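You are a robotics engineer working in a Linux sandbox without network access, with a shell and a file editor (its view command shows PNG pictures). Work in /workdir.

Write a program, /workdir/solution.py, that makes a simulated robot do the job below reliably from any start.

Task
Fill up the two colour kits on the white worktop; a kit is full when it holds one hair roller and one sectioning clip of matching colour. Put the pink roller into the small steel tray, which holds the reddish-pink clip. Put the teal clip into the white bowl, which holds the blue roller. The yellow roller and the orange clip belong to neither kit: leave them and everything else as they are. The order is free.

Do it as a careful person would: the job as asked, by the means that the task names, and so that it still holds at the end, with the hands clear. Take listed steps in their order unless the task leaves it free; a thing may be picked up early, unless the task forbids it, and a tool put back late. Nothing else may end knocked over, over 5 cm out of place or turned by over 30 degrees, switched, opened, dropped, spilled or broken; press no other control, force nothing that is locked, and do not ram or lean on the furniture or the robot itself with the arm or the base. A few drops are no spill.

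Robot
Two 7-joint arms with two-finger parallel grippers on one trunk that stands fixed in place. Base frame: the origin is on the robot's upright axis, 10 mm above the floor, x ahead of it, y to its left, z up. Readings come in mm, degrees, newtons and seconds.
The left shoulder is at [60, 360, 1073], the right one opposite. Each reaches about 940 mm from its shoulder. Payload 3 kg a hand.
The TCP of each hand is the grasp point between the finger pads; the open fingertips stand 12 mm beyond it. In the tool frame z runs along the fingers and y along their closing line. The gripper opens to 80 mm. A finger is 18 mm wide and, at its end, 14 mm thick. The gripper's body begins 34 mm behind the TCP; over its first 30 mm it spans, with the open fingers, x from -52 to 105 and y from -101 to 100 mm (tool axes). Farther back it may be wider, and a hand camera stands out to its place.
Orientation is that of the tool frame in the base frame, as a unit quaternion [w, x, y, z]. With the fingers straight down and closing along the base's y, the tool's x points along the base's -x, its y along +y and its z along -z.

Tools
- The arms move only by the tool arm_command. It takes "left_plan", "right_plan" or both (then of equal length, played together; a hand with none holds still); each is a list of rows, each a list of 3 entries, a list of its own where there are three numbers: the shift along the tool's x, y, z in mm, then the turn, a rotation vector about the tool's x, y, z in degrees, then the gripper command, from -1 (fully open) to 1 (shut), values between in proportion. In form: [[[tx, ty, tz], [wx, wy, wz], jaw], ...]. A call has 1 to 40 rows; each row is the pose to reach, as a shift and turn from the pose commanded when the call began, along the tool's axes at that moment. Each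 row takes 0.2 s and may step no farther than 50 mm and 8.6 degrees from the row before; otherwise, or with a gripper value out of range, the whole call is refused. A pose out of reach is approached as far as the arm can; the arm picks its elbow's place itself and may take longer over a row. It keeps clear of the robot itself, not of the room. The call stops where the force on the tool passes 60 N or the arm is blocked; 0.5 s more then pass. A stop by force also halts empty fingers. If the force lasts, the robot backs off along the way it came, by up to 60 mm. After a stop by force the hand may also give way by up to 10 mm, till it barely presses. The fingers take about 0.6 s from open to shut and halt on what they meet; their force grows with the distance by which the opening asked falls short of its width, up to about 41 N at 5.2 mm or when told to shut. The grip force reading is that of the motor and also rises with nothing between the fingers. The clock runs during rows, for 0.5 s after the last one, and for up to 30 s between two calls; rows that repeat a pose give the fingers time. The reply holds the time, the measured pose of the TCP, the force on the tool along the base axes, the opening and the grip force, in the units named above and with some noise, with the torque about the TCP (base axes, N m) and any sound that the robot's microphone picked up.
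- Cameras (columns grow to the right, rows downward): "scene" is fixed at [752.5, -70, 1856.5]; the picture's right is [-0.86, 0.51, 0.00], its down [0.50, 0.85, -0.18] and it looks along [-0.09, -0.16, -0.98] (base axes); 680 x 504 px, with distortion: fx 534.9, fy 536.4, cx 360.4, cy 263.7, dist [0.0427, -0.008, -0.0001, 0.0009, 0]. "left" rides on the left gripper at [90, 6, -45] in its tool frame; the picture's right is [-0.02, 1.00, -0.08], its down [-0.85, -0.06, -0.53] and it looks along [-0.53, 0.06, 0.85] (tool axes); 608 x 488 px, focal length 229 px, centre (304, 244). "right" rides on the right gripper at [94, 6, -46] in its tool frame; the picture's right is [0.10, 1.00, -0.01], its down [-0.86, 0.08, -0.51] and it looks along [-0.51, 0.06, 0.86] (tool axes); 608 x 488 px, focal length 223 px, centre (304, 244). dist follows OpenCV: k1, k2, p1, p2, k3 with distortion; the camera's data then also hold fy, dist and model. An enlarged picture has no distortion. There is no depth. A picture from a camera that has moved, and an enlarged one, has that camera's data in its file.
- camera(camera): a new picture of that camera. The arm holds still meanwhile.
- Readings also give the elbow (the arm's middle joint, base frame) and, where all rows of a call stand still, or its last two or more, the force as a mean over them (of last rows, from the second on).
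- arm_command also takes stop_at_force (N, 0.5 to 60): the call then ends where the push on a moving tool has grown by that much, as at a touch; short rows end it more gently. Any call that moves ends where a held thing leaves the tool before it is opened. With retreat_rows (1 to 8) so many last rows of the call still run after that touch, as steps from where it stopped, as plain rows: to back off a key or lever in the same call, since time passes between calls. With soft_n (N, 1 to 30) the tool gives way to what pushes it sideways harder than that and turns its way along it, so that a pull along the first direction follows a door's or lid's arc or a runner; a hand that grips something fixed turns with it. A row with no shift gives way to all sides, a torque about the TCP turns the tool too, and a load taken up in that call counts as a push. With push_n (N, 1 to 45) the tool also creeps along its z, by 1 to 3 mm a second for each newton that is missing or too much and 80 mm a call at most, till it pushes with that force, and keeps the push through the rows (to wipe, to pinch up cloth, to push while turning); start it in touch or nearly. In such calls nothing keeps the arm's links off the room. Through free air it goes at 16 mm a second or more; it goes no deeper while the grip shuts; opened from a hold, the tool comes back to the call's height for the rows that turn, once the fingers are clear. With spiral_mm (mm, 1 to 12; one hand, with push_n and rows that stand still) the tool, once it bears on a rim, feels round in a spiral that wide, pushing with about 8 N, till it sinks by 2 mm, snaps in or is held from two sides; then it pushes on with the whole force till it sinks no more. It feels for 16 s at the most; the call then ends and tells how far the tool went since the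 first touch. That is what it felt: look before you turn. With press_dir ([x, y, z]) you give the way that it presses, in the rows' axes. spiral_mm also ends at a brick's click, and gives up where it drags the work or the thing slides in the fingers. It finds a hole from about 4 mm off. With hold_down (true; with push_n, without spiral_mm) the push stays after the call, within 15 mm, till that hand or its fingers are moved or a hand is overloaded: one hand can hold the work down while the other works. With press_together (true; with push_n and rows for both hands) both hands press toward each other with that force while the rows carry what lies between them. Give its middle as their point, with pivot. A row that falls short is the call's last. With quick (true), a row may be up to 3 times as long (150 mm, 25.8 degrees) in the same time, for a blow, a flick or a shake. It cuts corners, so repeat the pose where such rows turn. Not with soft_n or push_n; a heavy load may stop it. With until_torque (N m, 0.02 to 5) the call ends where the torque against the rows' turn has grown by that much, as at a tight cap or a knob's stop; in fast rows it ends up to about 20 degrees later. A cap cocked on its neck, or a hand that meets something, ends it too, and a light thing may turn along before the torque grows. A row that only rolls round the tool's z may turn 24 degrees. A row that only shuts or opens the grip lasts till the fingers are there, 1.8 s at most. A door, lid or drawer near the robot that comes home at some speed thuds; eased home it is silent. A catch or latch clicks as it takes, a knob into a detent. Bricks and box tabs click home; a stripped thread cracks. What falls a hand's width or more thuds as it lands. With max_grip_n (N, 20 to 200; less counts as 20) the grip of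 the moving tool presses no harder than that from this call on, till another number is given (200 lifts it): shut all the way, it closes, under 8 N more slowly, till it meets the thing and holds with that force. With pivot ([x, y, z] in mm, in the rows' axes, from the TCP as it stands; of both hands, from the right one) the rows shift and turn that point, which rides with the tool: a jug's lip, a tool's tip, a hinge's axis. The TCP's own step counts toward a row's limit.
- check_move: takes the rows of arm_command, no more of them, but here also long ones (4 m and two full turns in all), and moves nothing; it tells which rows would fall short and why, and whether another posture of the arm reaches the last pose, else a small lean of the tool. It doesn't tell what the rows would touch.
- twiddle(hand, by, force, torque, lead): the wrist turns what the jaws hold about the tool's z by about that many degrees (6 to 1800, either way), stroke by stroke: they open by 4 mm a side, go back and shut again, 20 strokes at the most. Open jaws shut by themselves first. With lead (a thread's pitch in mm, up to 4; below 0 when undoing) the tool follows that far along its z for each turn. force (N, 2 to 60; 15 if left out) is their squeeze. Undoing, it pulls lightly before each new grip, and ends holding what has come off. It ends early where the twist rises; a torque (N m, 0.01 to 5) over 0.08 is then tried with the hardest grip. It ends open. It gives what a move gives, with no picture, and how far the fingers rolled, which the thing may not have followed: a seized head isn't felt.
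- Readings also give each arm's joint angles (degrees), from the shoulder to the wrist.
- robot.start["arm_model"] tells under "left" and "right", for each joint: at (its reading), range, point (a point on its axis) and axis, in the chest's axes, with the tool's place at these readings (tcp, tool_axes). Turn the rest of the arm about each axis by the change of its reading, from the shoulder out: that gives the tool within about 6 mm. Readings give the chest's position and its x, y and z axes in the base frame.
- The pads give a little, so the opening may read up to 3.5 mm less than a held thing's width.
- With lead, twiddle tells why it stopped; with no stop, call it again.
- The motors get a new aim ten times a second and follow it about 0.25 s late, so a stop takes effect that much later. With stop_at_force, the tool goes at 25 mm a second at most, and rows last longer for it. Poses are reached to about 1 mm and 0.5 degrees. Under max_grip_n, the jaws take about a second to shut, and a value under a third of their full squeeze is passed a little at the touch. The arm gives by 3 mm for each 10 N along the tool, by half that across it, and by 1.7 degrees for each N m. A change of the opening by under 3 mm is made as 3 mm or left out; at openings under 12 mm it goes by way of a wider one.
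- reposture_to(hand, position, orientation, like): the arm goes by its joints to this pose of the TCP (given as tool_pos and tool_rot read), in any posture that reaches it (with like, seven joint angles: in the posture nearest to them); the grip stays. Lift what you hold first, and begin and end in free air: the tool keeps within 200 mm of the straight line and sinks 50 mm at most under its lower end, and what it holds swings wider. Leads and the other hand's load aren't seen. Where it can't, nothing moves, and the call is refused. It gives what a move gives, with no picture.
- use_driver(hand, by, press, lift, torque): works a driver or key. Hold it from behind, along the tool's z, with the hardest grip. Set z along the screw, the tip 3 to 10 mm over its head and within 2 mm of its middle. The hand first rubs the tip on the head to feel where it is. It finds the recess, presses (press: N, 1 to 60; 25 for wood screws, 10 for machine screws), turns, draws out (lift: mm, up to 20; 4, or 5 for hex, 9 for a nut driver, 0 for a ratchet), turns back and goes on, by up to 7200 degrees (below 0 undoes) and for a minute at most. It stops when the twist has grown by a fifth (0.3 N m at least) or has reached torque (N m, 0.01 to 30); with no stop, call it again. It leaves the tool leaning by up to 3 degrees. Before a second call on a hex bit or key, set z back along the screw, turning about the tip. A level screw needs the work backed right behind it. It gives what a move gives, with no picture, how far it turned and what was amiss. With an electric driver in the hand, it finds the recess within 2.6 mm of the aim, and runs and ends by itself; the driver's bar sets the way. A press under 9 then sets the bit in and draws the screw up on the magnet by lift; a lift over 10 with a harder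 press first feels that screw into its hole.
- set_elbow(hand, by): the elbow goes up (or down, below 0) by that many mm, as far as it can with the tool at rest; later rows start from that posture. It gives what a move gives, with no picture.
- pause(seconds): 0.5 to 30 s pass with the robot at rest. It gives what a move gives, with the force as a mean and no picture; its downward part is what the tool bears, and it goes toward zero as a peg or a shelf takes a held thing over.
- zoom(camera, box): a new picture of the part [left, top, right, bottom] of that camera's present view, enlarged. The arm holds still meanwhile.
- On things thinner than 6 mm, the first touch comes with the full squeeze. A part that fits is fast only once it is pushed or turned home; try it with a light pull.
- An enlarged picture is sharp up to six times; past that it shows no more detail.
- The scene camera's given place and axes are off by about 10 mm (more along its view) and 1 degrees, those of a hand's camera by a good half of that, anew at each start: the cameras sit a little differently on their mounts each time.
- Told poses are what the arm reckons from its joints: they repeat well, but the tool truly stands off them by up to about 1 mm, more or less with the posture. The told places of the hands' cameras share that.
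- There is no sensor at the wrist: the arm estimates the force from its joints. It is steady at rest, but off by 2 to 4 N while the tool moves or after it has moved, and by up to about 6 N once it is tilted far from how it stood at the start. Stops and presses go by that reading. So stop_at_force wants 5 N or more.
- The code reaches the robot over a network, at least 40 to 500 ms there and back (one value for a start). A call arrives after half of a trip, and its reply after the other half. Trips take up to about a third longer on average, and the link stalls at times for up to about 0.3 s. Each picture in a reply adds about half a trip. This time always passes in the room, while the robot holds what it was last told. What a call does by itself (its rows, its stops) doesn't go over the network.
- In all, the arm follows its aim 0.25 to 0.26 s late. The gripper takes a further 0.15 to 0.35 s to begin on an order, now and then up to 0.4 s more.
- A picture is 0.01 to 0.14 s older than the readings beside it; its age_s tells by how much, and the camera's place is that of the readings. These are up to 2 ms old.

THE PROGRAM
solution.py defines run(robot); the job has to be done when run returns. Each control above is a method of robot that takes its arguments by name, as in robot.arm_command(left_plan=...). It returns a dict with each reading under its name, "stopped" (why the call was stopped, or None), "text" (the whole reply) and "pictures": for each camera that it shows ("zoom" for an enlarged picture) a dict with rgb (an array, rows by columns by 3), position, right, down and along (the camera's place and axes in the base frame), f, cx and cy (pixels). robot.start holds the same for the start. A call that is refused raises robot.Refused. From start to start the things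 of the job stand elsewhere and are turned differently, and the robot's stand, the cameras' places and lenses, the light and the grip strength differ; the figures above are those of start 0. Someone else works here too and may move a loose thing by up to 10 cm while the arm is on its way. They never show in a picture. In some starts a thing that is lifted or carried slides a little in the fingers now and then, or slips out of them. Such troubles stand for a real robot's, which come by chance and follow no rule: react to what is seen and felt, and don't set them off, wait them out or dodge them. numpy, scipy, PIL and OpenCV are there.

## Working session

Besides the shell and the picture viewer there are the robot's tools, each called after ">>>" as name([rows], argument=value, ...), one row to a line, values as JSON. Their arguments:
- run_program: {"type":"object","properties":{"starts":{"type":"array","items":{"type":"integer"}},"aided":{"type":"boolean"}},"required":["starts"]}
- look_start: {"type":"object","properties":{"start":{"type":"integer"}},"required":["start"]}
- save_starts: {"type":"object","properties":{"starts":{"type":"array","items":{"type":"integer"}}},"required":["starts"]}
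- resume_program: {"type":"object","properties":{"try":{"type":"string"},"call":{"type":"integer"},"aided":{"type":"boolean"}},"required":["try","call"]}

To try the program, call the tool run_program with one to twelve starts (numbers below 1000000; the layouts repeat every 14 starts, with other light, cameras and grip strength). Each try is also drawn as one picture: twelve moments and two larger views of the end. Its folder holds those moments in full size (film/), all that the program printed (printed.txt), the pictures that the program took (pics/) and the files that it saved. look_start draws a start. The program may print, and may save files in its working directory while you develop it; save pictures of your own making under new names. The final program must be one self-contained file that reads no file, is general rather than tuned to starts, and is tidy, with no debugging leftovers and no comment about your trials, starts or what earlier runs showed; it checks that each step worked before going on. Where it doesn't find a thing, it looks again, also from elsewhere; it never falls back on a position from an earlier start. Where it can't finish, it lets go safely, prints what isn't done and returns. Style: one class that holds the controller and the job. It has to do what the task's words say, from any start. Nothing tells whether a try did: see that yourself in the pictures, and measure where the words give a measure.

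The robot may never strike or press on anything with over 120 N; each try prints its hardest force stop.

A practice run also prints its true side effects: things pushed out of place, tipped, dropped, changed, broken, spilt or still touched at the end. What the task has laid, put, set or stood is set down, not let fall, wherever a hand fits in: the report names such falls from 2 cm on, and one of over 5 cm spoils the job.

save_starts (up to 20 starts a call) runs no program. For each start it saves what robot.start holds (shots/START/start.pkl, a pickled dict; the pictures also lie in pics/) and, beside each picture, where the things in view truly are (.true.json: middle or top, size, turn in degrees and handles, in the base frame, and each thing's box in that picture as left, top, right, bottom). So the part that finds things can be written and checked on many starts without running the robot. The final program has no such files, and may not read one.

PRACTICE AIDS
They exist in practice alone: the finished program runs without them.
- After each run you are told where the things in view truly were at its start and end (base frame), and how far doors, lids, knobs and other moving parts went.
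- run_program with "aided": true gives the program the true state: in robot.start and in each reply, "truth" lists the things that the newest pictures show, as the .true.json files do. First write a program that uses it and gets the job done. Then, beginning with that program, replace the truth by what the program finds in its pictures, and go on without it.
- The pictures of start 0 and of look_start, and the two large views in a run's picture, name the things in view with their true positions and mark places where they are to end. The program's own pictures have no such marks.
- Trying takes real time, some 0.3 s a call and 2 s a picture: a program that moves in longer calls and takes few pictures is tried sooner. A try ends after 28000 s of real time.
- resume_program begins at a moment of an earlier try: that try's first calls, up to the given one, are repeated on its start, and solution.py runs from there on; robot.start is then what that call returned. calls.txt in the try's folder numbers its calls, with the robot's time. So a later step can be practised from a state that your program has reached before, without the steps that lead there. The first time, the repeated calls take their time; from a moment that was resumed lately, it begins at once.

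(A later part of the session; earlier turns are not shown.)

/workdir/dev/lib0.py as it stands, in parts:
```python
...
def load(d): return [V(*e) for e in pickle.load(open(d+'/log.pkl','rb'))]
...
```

View /workdir/runs/030_start154/film.png

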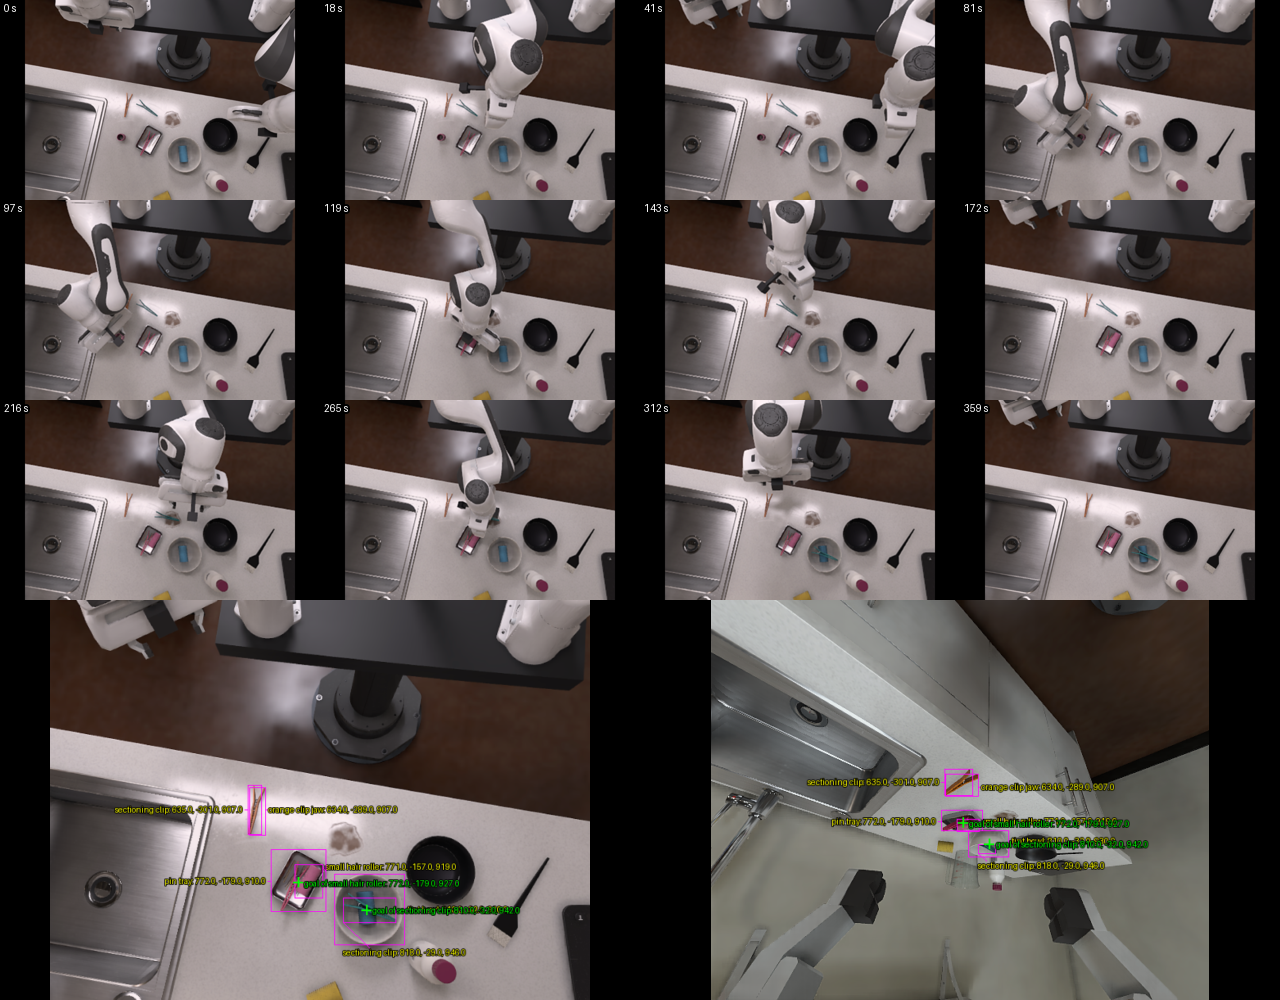

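>>> run_program(starts=[161,162,163,164,165,166,167])

```text
start 161: the program ran to its end; ended at 343 s after 178 calls; force stops 0; side effects: none; picture: runs/031_start161/film.png
truly, at the start (base frame, mm): small hair roller middle [621.0, -12.0, 920.0], turned -168.0 degrees; pin tray middle [808.0, -85.0, 916.0], turned -158.0 degrees; sectioning clip middle [602.0, -106.0, 913.0], turned -78.0 degrees; tint bowl middle [827.0, 60.0, 937.0], turned 168.0 degrees; teal clip jaw middle [591.0, -110.0, 913.0], turned to -0.0 degrees (shut 0.0, open 32.0); tint bowl middle [717.0, 206.0, 937.0], turned -176.0 degrees; orange clip jaw middle [688.0, -192.0, 913.0], turned to -0.0 degrees (shut 0.0, open 32.0); sectioning clip middle [690.0, -204.0, 913.0], turned -176.0 degrees; lid middle [853.0, 303.0, 1059.0], turned -112.0 degrees; tint brush middle [648.0, 332.0, 909.0], turned -155.0 degrees
truly, at the end (base frame, mm): small hair roller middle [801.0, -65.0, 925.0], turned -162.0 degrees; pin tray middle [808.0, -85.0, 916.0], turned -158.0 degrees; sectioning clip middle [835.0, 64.0, 952.0], turned -74.0 degrees; tint bowl middle [827.0, 60.0, 937.0], turned 168.0 degrees; kitchen scale tare button middle [649.0, 536.0, 925.0], slid to -0.0 (shut 0.0, open 2.0); tint brush middle [648.0, 332.0, 909.0], turned -155.0 degrees
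truly, parts that move: teal clip jaw turns from 0 (shut) to 32 (open) degrees: -0 at the start, -0 to -0 on the way, -0 at the end; orange clip jaw turns from 0 (shut) to 32 (open) degrees: -0 at the start, -0 to -0 on the way, -0 at the end; kitchen scale tare button slides from 0 (shut) to 2 (open) mm: -0 at the start, -0 to -0 on the way, -0 at the end; pink clip jaw turns from 0 (shut) to 32 (open) degrees: -0 at the start, -0 to -0 on the way, -0 at the end
Looking again: the pink roller is not seen where it was.

start 162: the program ran to its end; ended at 303 s after 176 calls; force stops 0; side effects: none; picture: runs/031_start162/film.png
truly, at the start (base frame, mm): small hair roller middle [644.0, -117.0, 943.0], turned 88.0 degrees; pin tray middle [779.0, -151.0, 922.0], turned -175.0 degrees; sectioning clip middle [626.0, 4.0, 918.0], turned -160.0 degrees; tint bowl middle [785.0, 27.0, 942.0], turned -178.0 degrees; sectioning clip middle [650.0, -242.0, 918.0], turned 179.0 degrees; orange clip jaw middle [649.0, -231.0, 919.0], turned to -0.0 degrees (shut 0.0, open 32.0); teal clip jaw middle [621.0, 14.0, 919.0], turned to -0.0 degrees (shut 0.0, open 32.0); tint bowl middle [717.0, 163.0, 942.0], turned 179.0 degrees; lid middle [839.0, 221.0, 1064.0], turned -108.0 degrees; hair grip middle [775.0, -178.0, 917.0], turned -175.0 degrees; sectioning clip middle [800.0, -159.0, 932.0], turned -174.0 degrees; medium hair roller middle [785.0, 27.0, 933.0], turned -178.0 degrees; developer bottle middle [839.0, 221.0, 991.0], turned -108.0 degrees; hair grip middle [773.0, -152.0, 917.0], turned -170.0 degrees; hair grip middle [786.0, -164.0, 917.0], turned -180.0 degrees; pink clip jaw middle [797.0, -148.0, 932.0], turned to -0.0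 degrees (shut 0.0, open 32.0)
truly, at the end (base frame, mm): small hair roller middle [779.0, -131.0, 931.0], turned 1.0 degrees; pin tray middle [779.0, -151.0, 922.0], turned -175.0 degrees; sectioning clip middle [795.0, 35.0, 957.0], turned -75.0 degrees; tint bowl middle [785.0, 27.0, 942.0], turned -178.0 degrees; kitchen scale tare button middle [720.0, 416.0, 931.0], slid to -0.0 (shut 0.0, open 2.0); sectioning clip middle [650.0, -242.0, 918.0], turned 179.0 degrees; orange clip jaw middle [649.0, -231.0, 919.0], turned to -0.0 degrees (shut 0.0, open 32.0)
truly, parts that move: orange clip jaw turns from 0 (shut) to 32 (open) degrees: -0 at the start, -0 to -0 on the way, -0 at the end; teal clip jaw turns from 0 (shut) to 32 (open) degrees: -0 at the start, -0 to -0 on the way, -0 at the end; pink clip jaw turns from 0 (shut) to 32 (open) degrees: -0 at the start, -0 to -0 on the way, -0 at the end; kitchen scale tare button slides from 0 (shut) to 2 (open) mm: -0 at the start, -0 to -0 on the way, -0 at the end
Looking again: the teal clip is not seen where it was.

start 163: the program ran to its end; ended at 269 s after 144 calls; force stops 0; side effects: none; picture: runs/031_start163/film.png
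truly, at the start (base frame, mm): small hair roller middle [625.0, -152.0, 941.0], turned -60.0 degrees; pin tray middle [799.0, -109.0, 919.0], turned 167.0 degrees; sectioning clip middle [627.0, 15.0, 916.0], turned 137.0 degrees; tint bowl middle [752.0, 69.0, 940.0], turned -176.0 degrees; tint bowl middle [664.0, 194.0, 940.0], turned -174.0 degrees; lid middle [819.0, 278.0, 1062.0], turned -45.0 degrees; tint brush middle [619.0, 318.0, 912.0], turned 174.0 degrees; sectioning clip middle [649.0, -217.0, 916.0], turned -174.0 degrees; orange clip jaw middle [647.0, -205.0, 916.0], turned to -0.0 degrees (shut 0.0, open 32.0); teal clip jaw middle [634.0, 24.0, 916.0], turned to -0.0 degrees (shut 0.0, open 32.0); medium hair roller middle [752.0, 69.0, 931.0], turned -176.0 degrees; developer bottle middle [819.0, 278.0, 988.0], turned -45.0 degrees
truly, at the end (base frame, mm): small hair roller middle [812.0, -91.0, 928.0], turned -14.0 degrees; pin tray middle [799.0, -109.0, 919.0], turned 167.0 degrees; sectioning clip middle [748.0, 66.0, 955.0], turned 105.0 degrees; tint bowl middle [752.0, 69.0, 940.0], turned -176.0 degrees; tint brush middle [619.0, 318.0, 912.0], turned 174.0 degrees; sectioning clip middle [649.0, -217.0, 916.0], turned -174.0 degrees; orange clip jaw middle [647.0, -205.0, 916.0], turned to -0.0 degrees (shut 0.0, open 32.0); tint bowl middle [664.0, 194.0, 940.0], turned -174.0 degrees
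truly, parts that move: orange clip jaw turns from 0 (shut) to 32 (open) degrees: -0 at the start, -0 to -0 on the way, -0 at the end; teal clip jaw turns from 0 (shut) to 32 (open) degrees: -0 at the start, -0 to -0 on the way, -0 at the end; kitchen scale tare button slides from 0 (shut) to 2 (open) mm: -0 at the start, -0 to -0 on the way, -0 at the end; pink clip jaw turns from 0 (shut) to 32 (open) degrees: -0 at the start, -0 to -0 on the way, -0 at the end

start 164: the program ran to its end; ended at 320 s after 180 calls; force stops 0; side effects: none; picture: runs/031_start164/film.png
truly, at the start (base frame, mm): small hair roller middle [574.0, -350.0, 933.0], turned -58.0 degrees; pin tray middle [850.0, -192.0, 929.0], turned 172.0 degrees; sectioning clip middle [582.0, -245.0, 926.0], turned 111.0 degrees; tint bowl middle [844.0, -48.0, 949.0], turned 174.0 degrees; teal clip jaw middle [592.0, -240.0, 926.0], turned to -0.0 degrees (shut 0.0, open 32.0); sectioning clip middle [686.0, -287.0, 926.0], turned 177.0 degrees; orange clip jaw middle [686.0, -275.0, 926.0], turned to -0.0 degrees (shut 0.0, open 32.0)
truly, at the end (base frame, mm): small hair roller middle [850.0, -170.0, 939.0], turned 172.0 degrees; pin tray middle [850.0, -192.0, 929.0], turned 172.0 degrees; sectioning clip middle [852.0, -47.0, 965.0], turned -134.0 degrees; tint bowl middle [844.0, -48.0, 949.0], turned 174.0 degrees; kitchen scale tare button middle [677.0, 383.0, 938.0], slid to -0.0 (shut 0.0, open 2.0); sectioning clip middle [686.0, -287.0, 926.0], turned 177.0 degrees; orange clip jaw middle [686.0, -275.0, 926.0], turned to -0.0 degrees (shut 0.0, open 32.0); kitchen scale middle [756.0, 449.0, 928.0], turned -83.0 degrees
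truly, parts that move: teal clip jaw turns from 0 (shut) to 32 (open) degrees: -0 at the start, -0 to -0 on the way, -0 at the end; orange clip jaw turns from 0 (shut) to 32 (open) degrees: -0 at the start, -0 to -0 on the way, -0 at the end; kitchen scale tare button slides from 0 (shut) to 2 (open) mm: -0 at the start, -0 to -0 on the way, -0 at the end; pink clip jaw turns from 0 (shut) to 32 (open) degrees: -0 at the start, -0 to -0 on the way, -0 at the end
Looking again: the pink roller is not seen where it was.

start 165: the program ran to its end; ended at 512 s after 258 calls; force stops 0; side effects: none; picture: runs/031_start165/film.png
truly, at the start (base frame, mm): small hair roller middle [663.0, -402.0, 935.0], turned -86.0 degrees; pin tray middle [701.0, -270.0, 913.0], turned -179.0 degrees; sectioning clip middle [639.0, -192.0, 910.0], turned 168.0 degrees; tint bowl middle [747.0, -106.0, 933.0], turned -175.0 degrees; sectioning clip middle [564.0, -346.0, 910.0], turned 174.0 degrees; orange clip jaw middle [564.0, -334.0, 910.0], turned to -0.0 degrees (shut 0.0, open 32.0); lid middle [807.0, 39.0, 1056.0], turned -49.0 degrees; tint bowl middle [663.0, 52.0, 933.0], turned 174.0 degrees; hair grip middle [695.0, -296.0, 908.0], turned -179.0 degrees; teal clip jaw middle [641.0, -181.0, 910.0], turned to -0.0 degrees (shut 0.0, open 32.0); hair grip middle [695.0, -270.0, 908.0], turned -174.0 degrees; hair grip middle [707.0, -283.0, 908.0], turned 176.0 degrees; hair grip middle [694.0, -244.0, 908.0], turned 176.0 degrees
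truly, at the end (base frame, mm): small hair roller middle [696.0, -250.0, 922.0], turned 179.0 degrees; pin tray middle [701.0, -270.0, 913.0], turned -179.0 degrees; sectioning clip middle [753.0, -104.0, 949.0], turned -90.0 degrees; tint bowl middle [747.0, -106.0, 933.0], turned -175.0 degrees; sectioning clip middle [564.0, -346.0, 910.0], turned 174.0 degrees; orange clip jaw middle [564.0, -334.0, 910.0], turned to -0.0 degrees (shut 0.0, open 32.0); hair grip middle [695.0, -296.0, 908.0], turned -179.0 degrees; tint brush middle [610.0, 203.0, 906.0], turned -168.0 degrees; hair grip middle [695.0, -270.0, 908.0], turned -174.0 degrees; hair grip middle [707.0, -283.0, 908.0], turned 176.0 degrees; sectioning clip middle [720.0, -279.0, 924.0], turned -176.0 degrees; pink clip jaw middle [718.0, -268.0, 923.0], turned to -0.0 degrees (shut 0.0, open 32.0); kitchen scale tare button middle [757.0, 355.0, 922.0], slid to -0.0 (shut 0.0, open 2.0)
truly, parts that move: orange clip jaw turns from 0 (shut) to 32 (open) degrees: -0 at the start, -0 to -0 on the way, -0 at the end; teal clip jaw turns from 0 (shut) to 32 (open) degrees: -0 at the start, -0 to -0 on the way, -0 at the end; pink clip jaw turns from 0 (shut) to 32 (open) degrees: -0 at the start, -0 to -0 on the way, -0 at the end; kitchen scale tare button slides from 0 (shut) to 2 (open) mm: -0 at the start, -0 to -0 on the way, -0 at the end
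Looking again: the teal clip is not seen where it was.
Looking again: the teal clip is not seen where it was.

start 166: the program ran to its end; ended at 242 s after 145 calls; force stops 0; side effects: none; picture: runs/031_start166/film.png
truly, at the start (base frame, mm): small hair roller middle [571.0, -51.0, 946.0], turned 161.0 degrees; pin tray middle [846.0, -68.0, 924.0], turned 177.0 degrees; sectioning clip middle [614.0, 295.0, 921.0], turned -7.0 degrees; tint bowl middle [841.0, 92.0, 945.0], turned 171.0 degrees; teal clip jaw middle [614.0, 284.0, 921.0], turned to -0.0 degrees (shut 0.0, open 32.0); tint bowl middle [745.0, 246.0, 945.0], turned -177.0 degrees; sectioning clip middle [706.0, -162.0, 921.0], turned -177.0 degrees; orange clip jaw middle [704.0, -151.0, 921.0], turned to -0.0 degrees (shut 0.0, open 32.0); lid middle [897.0, 313.0, 1067.0], turned -146.0 degrees
truly, at the end (base frame, mm): small hair roller middle [849.0, -47.0, 932.0], turned -6.0 degrees; pin tray middle [846.0, -68.0, 924.0], turned 177.0 degrees; sectioning clip middle [848.0, 95.0, 960.0], turned -93.0 degrees; tint bowl middle [841.0, 92.0, 945.0], turned 171.0 degrees; kitchen scale tare button middle [745.0, 493.0, 934.0], slid to -0.0 (shut 0.0, open 2.0)
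truly, parts that move: teal clip jaw turns from 0 (shut) to 32 (open) degrees: -0 at the start, -0 to -0 on the way, -0 at the end; orange clip jaw turns from 0 (shut) to 32 (open) degrees: -0 at the start, -0 to -0 on the way, -0 at the end; kitchen scale tare button slides from 0 (shut) to 2 (open) mm: -0 at the start, -0 to -0 on the way, -0 at the end; pink clip jaw turns from 0 (shut) to 32 (open) degrees: -0 at the start, -0 to -0 on the way, -0 at the end

start 167: the program ran to its end; ended at 350 s after 181 calls; force stops 0; side effects: none; picture: runs/031_start167/film.png
truly, at the start (base frame, mm): small hair roller middle [682.0, -296.0, 920.0], turned 68.0 degrees; pin tray middle [779.0, -128.0, 915.0], turned 166.0 degrees; sectioning clip middle [649.0, -72.0, 911.0], turned 175.0 degrees; tint bowl middle [807.0, 8.0, 935.0], turned 162.0 degrees; lid middle [861.0, 174.0, 1057.0], turned -105.0 degrees; tint bowl middle [708.0, 169.0, 935.0], turned 179.0 degrees; developer bottle middle [861.0, 174.0, 984.0], turned -105.0 degrees; medium hair roller middle [807.0, 8.0, 926.0], turned 162.0 degrees; tint brush middle [717.0, 333.0, 907.0], turned 157.0 degrees; teal clip jaw middle [649.0, -60.0, 911.0], turned to -0.0 degrees (shut 0.0, open 32.0); hair grip middle [779.0, -102.0, 910.0], turned 161.0 degrees; hair grip middle [786.0, -116.0, 910.0], turned 165.0 degrees; hair grip middle [772.0, -127.0, 910.0], turned 171.0 degrees; pink clip jaw middle [796.0, -130.0, 925.0], turned to -0.0 degrees (shut 0.0, open 32.0); kitchen scale tare button middle [644.0, 483.0, 924.0], slid to -0.0 (shut 0.0, open 2.0); sectioning clip middle [795.0, -142.0, 925.0], turned 167.0 degrees
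truly, at the end (base frame, mm): small hair roller middle [787.0, -108.0, 924.0], turned -14.0 degrees; pin tray middle [779.0, -128.0, 915.0], turned 166.0 degrees; sectioning clip middle [812.0, 8.0, 950.0], turned -135.0 degrees; tint bowl middle [807.0, 8.0, 935.0], turned 162.0 degrees; kitchen scale tare button middle [644.0, 483.0, 924.0], slid to -0.0 (shut 0.0, open 2.0); sectioning clip middle [642.0, -236.0, 911.0], turned 179.0 degrees; orange clip jaw middle [641.0, -225.0, 911.0], turned to -0.0 degrees (shut 0.0, open 32.0); kitchen scale middle [743.0, 506.0, 914.0], turned -110.0 degrees
truly, parts that move: teal clip jaw turns from 0 (shut) to 32 (open) degrees: -0 at the start, -0 to -0 on the way, -0 at the end; pink clip jaw turns from 0 (shut) to 32 (open) degrees: -0 at the start, -0 to -0 on the way, -0 at the end; kitchen scale tare button slides from 0 (shut) to 2 (open) mm: -0 at the start, -0 to -0 on the way, -0 at the end; orange clip jaw turns from 0 (shut) to 32 (open) degrees: -0 at the start, -0 to -0 on the way, -0 at the end
Looking again: the teal clip is not seen where it was.
```

View /workdir/runs/031_start165/film.png

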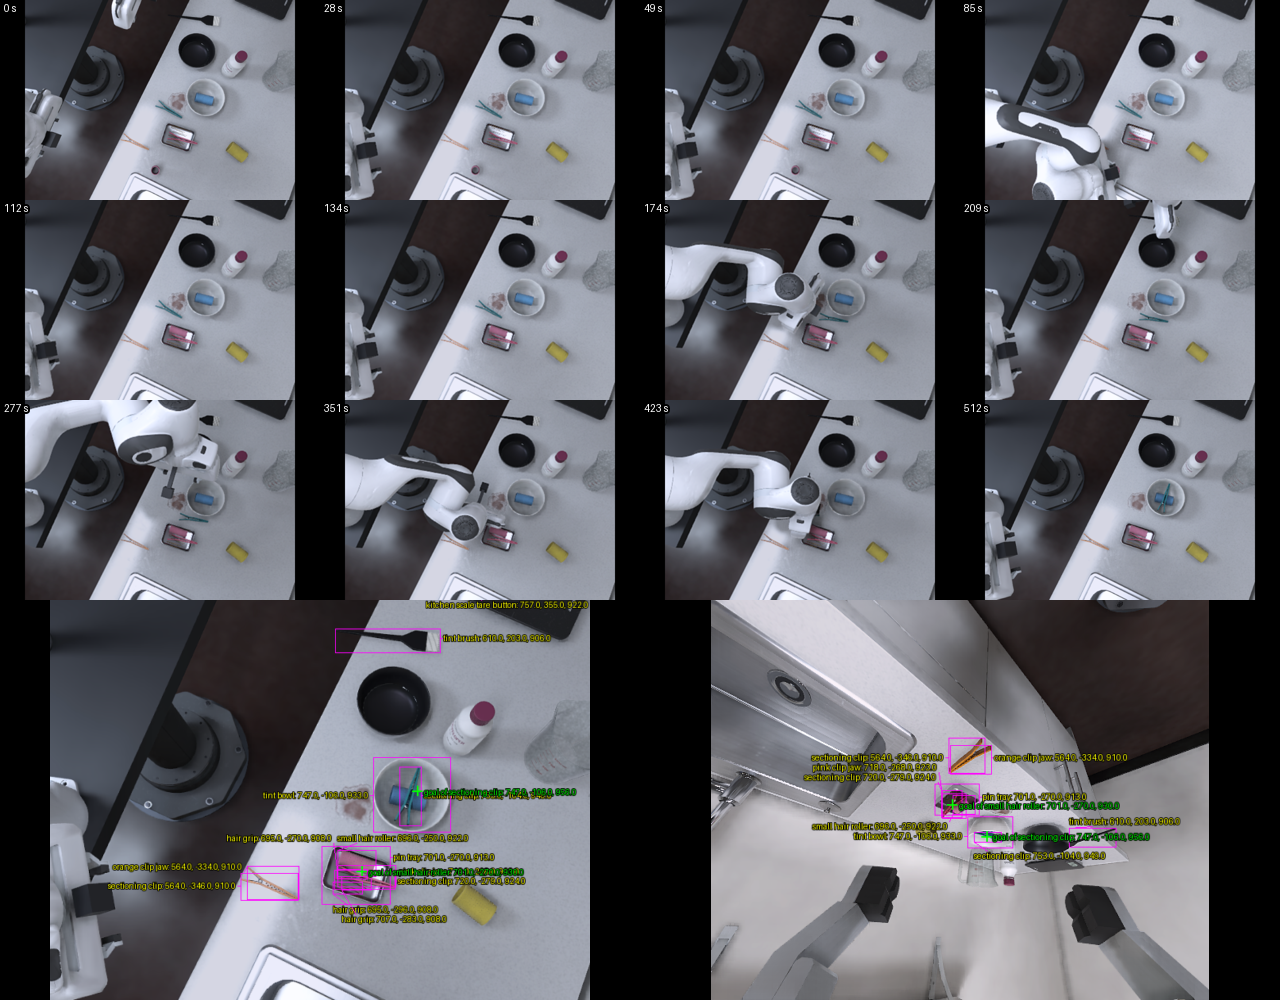

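```bash
cd /workdir && ls runs/031_start165 runs/031_start165/film; ls runs/031_start165/pics | grep zoom | grep png | tr '\n' ' '; f=$(ls runs/031_start165/pics/*zoom*.json | tail -1); echo; cat $f; for d in runs/03[01]_*; do echo "$d: $(cat $d/printed.txt 2>/dev/null | tr '\n' ' ')"; done
```

```text
runs/031_start165:
calls.txt
film
film.png
pics
printed.txt
solution.py

runs/031_start165/film:
00_0s.png
01_28s.png
02_49s.png
03_85s.png
04_112s.png
05_134s.png
06_174s.png
07_209s.png
08_277s.png
09_351s.png
10_423s.png
11_512s.png
004_zoom.png 005_zoom.png 006_zoom.png 039_zoom.png 040_zoom.png 051_zoom.png 052_zoom.png 056_zoom.png 057_zoom.png 060_zoom.png 061_zoom.png 074_zoom.png 075_zoom.png 076_zoom.png 111_zoom.png 112_zoom.png 116_zoom.png 117_zoom.png 118_zoom.png 150_zoom.png 151_zoom.png 160_zoom.png 161_zoom.png 162_zoom.png 194_zoom.png 195_zoom.png 207_zoom.png 208_zoom.png 209_zoom.png 238_zoom.png 239_zoom.png 247_zoom.png 248_zoom.png 251_zoom.png 252_zoom.png 256_zoom.png 257_zoom.png 267_zoom.png 268_zoom.png 269_zoom.png 
{"position": [650.8, -337.1, 1851.8], "right": [0.9424, 0.3345, 0.0], "down": [0.3274, -0.9225, -0.2043], "along": [-0.0683, 0.1925, -0.9789], "f": 1115.6, "cx": 106.7, "cy": 409.5, "age_s": 0.048}runs/030_start154: Looking again: the teal clip is not seen where it was. 
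runs/030_start155: Looking again: the teal clip is not seen where it was. 
runs/030_start156: 
runs/030_start157: 
runs/030_start158: 
runs/030_start159: Looking again: the teal clip is not seen where it was. 
runs/030_start160: 
runs/031_start161: Looking again: the pink roller is not seen where it was. 
runs/031_start162: Looking again: the teal clip is not seen where it was. 
runs/031_start163: 
runs/031_start164: Looking again: the pink roller is not seen where it was. 
runs/031_start165: Looking again: the teal clip is not seen where it was. Looking again: the teal clip is not seen where it was. 
runs/031_start166: 
runs/031_start167: Looking again: the teal clip is not seen where it was. 
```

```bash
cd /workdir && sed -n 148,160p runs/031_start165/calls.txt | tr '\n' ';'; echo; sed -n 190,208p runs/031_start165/calls.txt | tr '\n' ';'; python3 - <<'E'
import glob, json, numpy as np, cv2
mid={154:(791,-105),155:(838,40),156:(736,33),157:(748,19),158:(805,58),159:(742,24),160:(730,-18),161:(818,-12),162:(782,-62),163:(775,-20),164:(847,-120),165:(724,-188),166:(843,12),167:(793,-60)}
tiles=[]
for s,(x,y) in mid.items():
    d=glob.glob(f'runs/03[01]_start{s}')[0]
    best=None
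    for f in sorted(glob.glob(d+'/pics/*zoom.json'))[-3:]:
        j=json.load(open(f)); im=cv2.imread(f[:-5]+'.png')
        K=np.array([[j['f'],0,j['cx']],[0,j['f'],j['cy']],[0,0,1]]); R=np.array([j['right'],j['down'],j['along']])
        st=0.85; W,H=420,240
        c=np.array([x-H/2*st,y+10-W/2*st,935])
        M=K@R@np.c_[(0,st,0),(st,0,0),c-np.array(j['position'])]
        t=cv2.warpPerspective(im,M,(W,H),flags=cv2.INTER_CUBIC|cv2.WARP_INVERSE_MAP)
        best=t if best is None else np.where((cv2.erode(best.max(2),np.ones((5,5),np.uint8))>0)[...,None],best,t)
    best=np.ascontiguousarray(best); cv2.putText(best,str(s),(5,20),0,0.7,(0,0,255),2); tiles.append(best)
tiles.append(0*tiles[0])
cv2.imwrite('dev/ends_final.png',np.vstack([np.hstack(tiles[i:i+3]) for i in range(0,15,3)]))
E
cmp solution.py runs/031_start165/solution.py && echo "final file is the one that ran"; grep -nE "open\(|pickle|truth|time\.|import os" solution.py
```

```text
148 290.6 s camera;149 293.2 s arm_command;150 293.4 s camera;151 295.7 s arm_command;152 295.9 s camera;153 300.4 s arm_command;154 300.6 s camera;155 304.5 s arm_command;156 304.8 s camera;157 307.3 s arm_command;158 307.6 s camera;159 311.6 s arm_command;160 313.3 s reposture_to;
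190 388.5 s arm_command;191 388.7 s camera;192 391.8 s arm_command;193 392.0 s camera;194 396.4 s arm_command;195 396.7 s camera;196 400.6 s arm_command;197 400.8 s camera;198 403.3 s arm_command;199 403.5 s camera;200 407.6 s arm_command;201 423.1 s arm_command;202 423.4 s zoom;203 423.8 s zoom;204 424.1 s camera;205 429.5 s arm_command;206 431.2 s arm_command;207 431.4 s camera;208 434.7 s arm_command;final file is the one that ran
```

View /workdir/dev/ends_final.png

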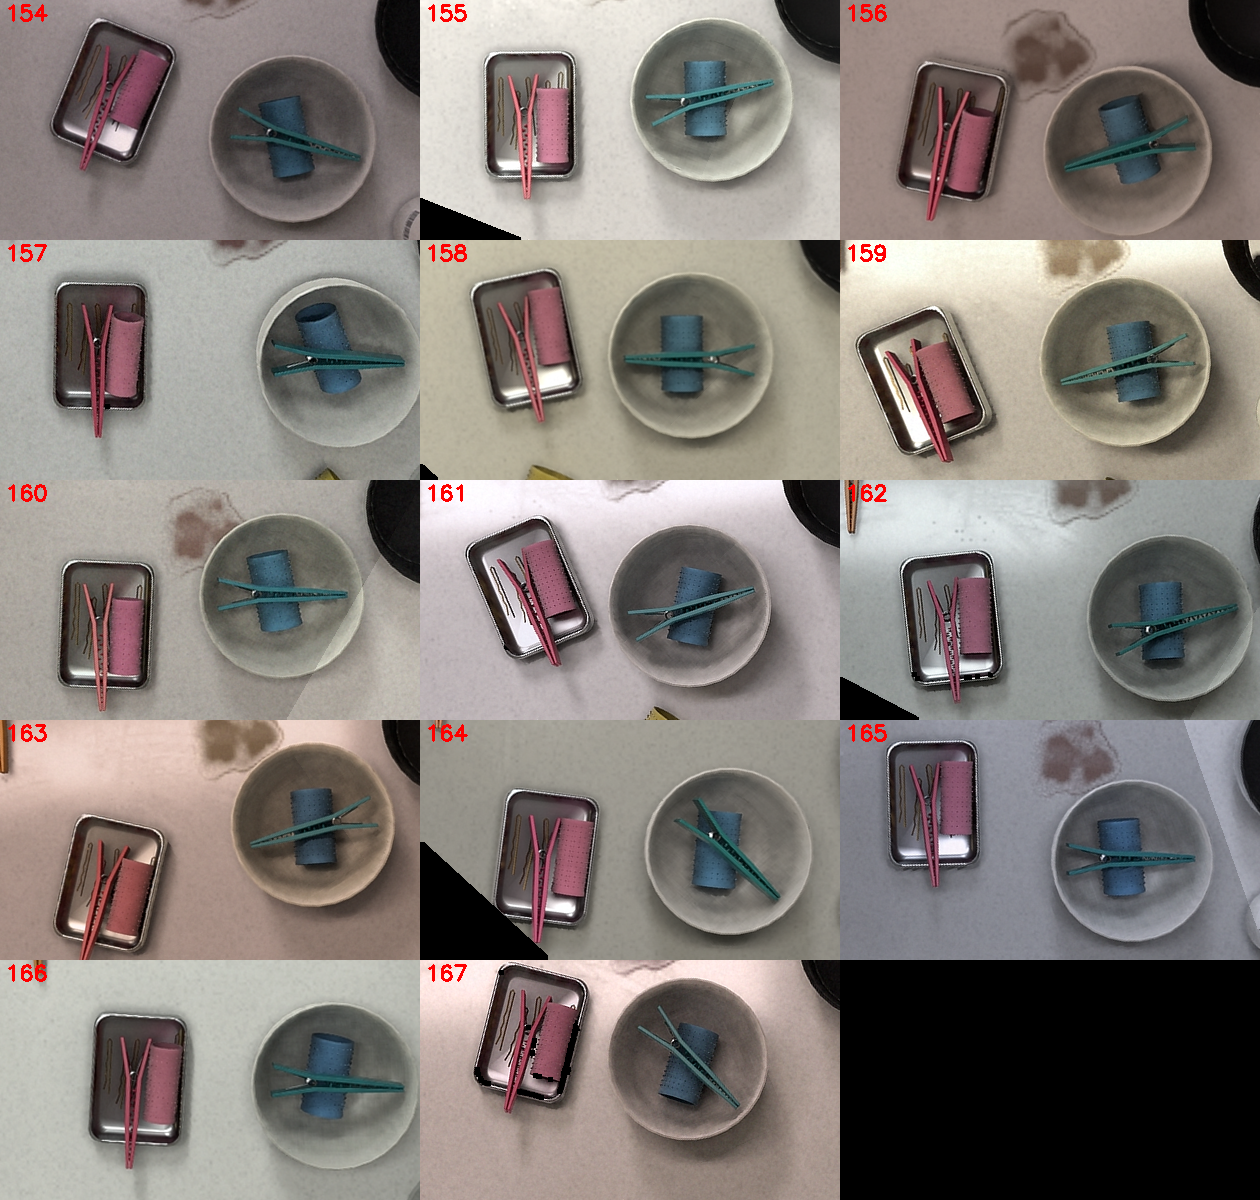

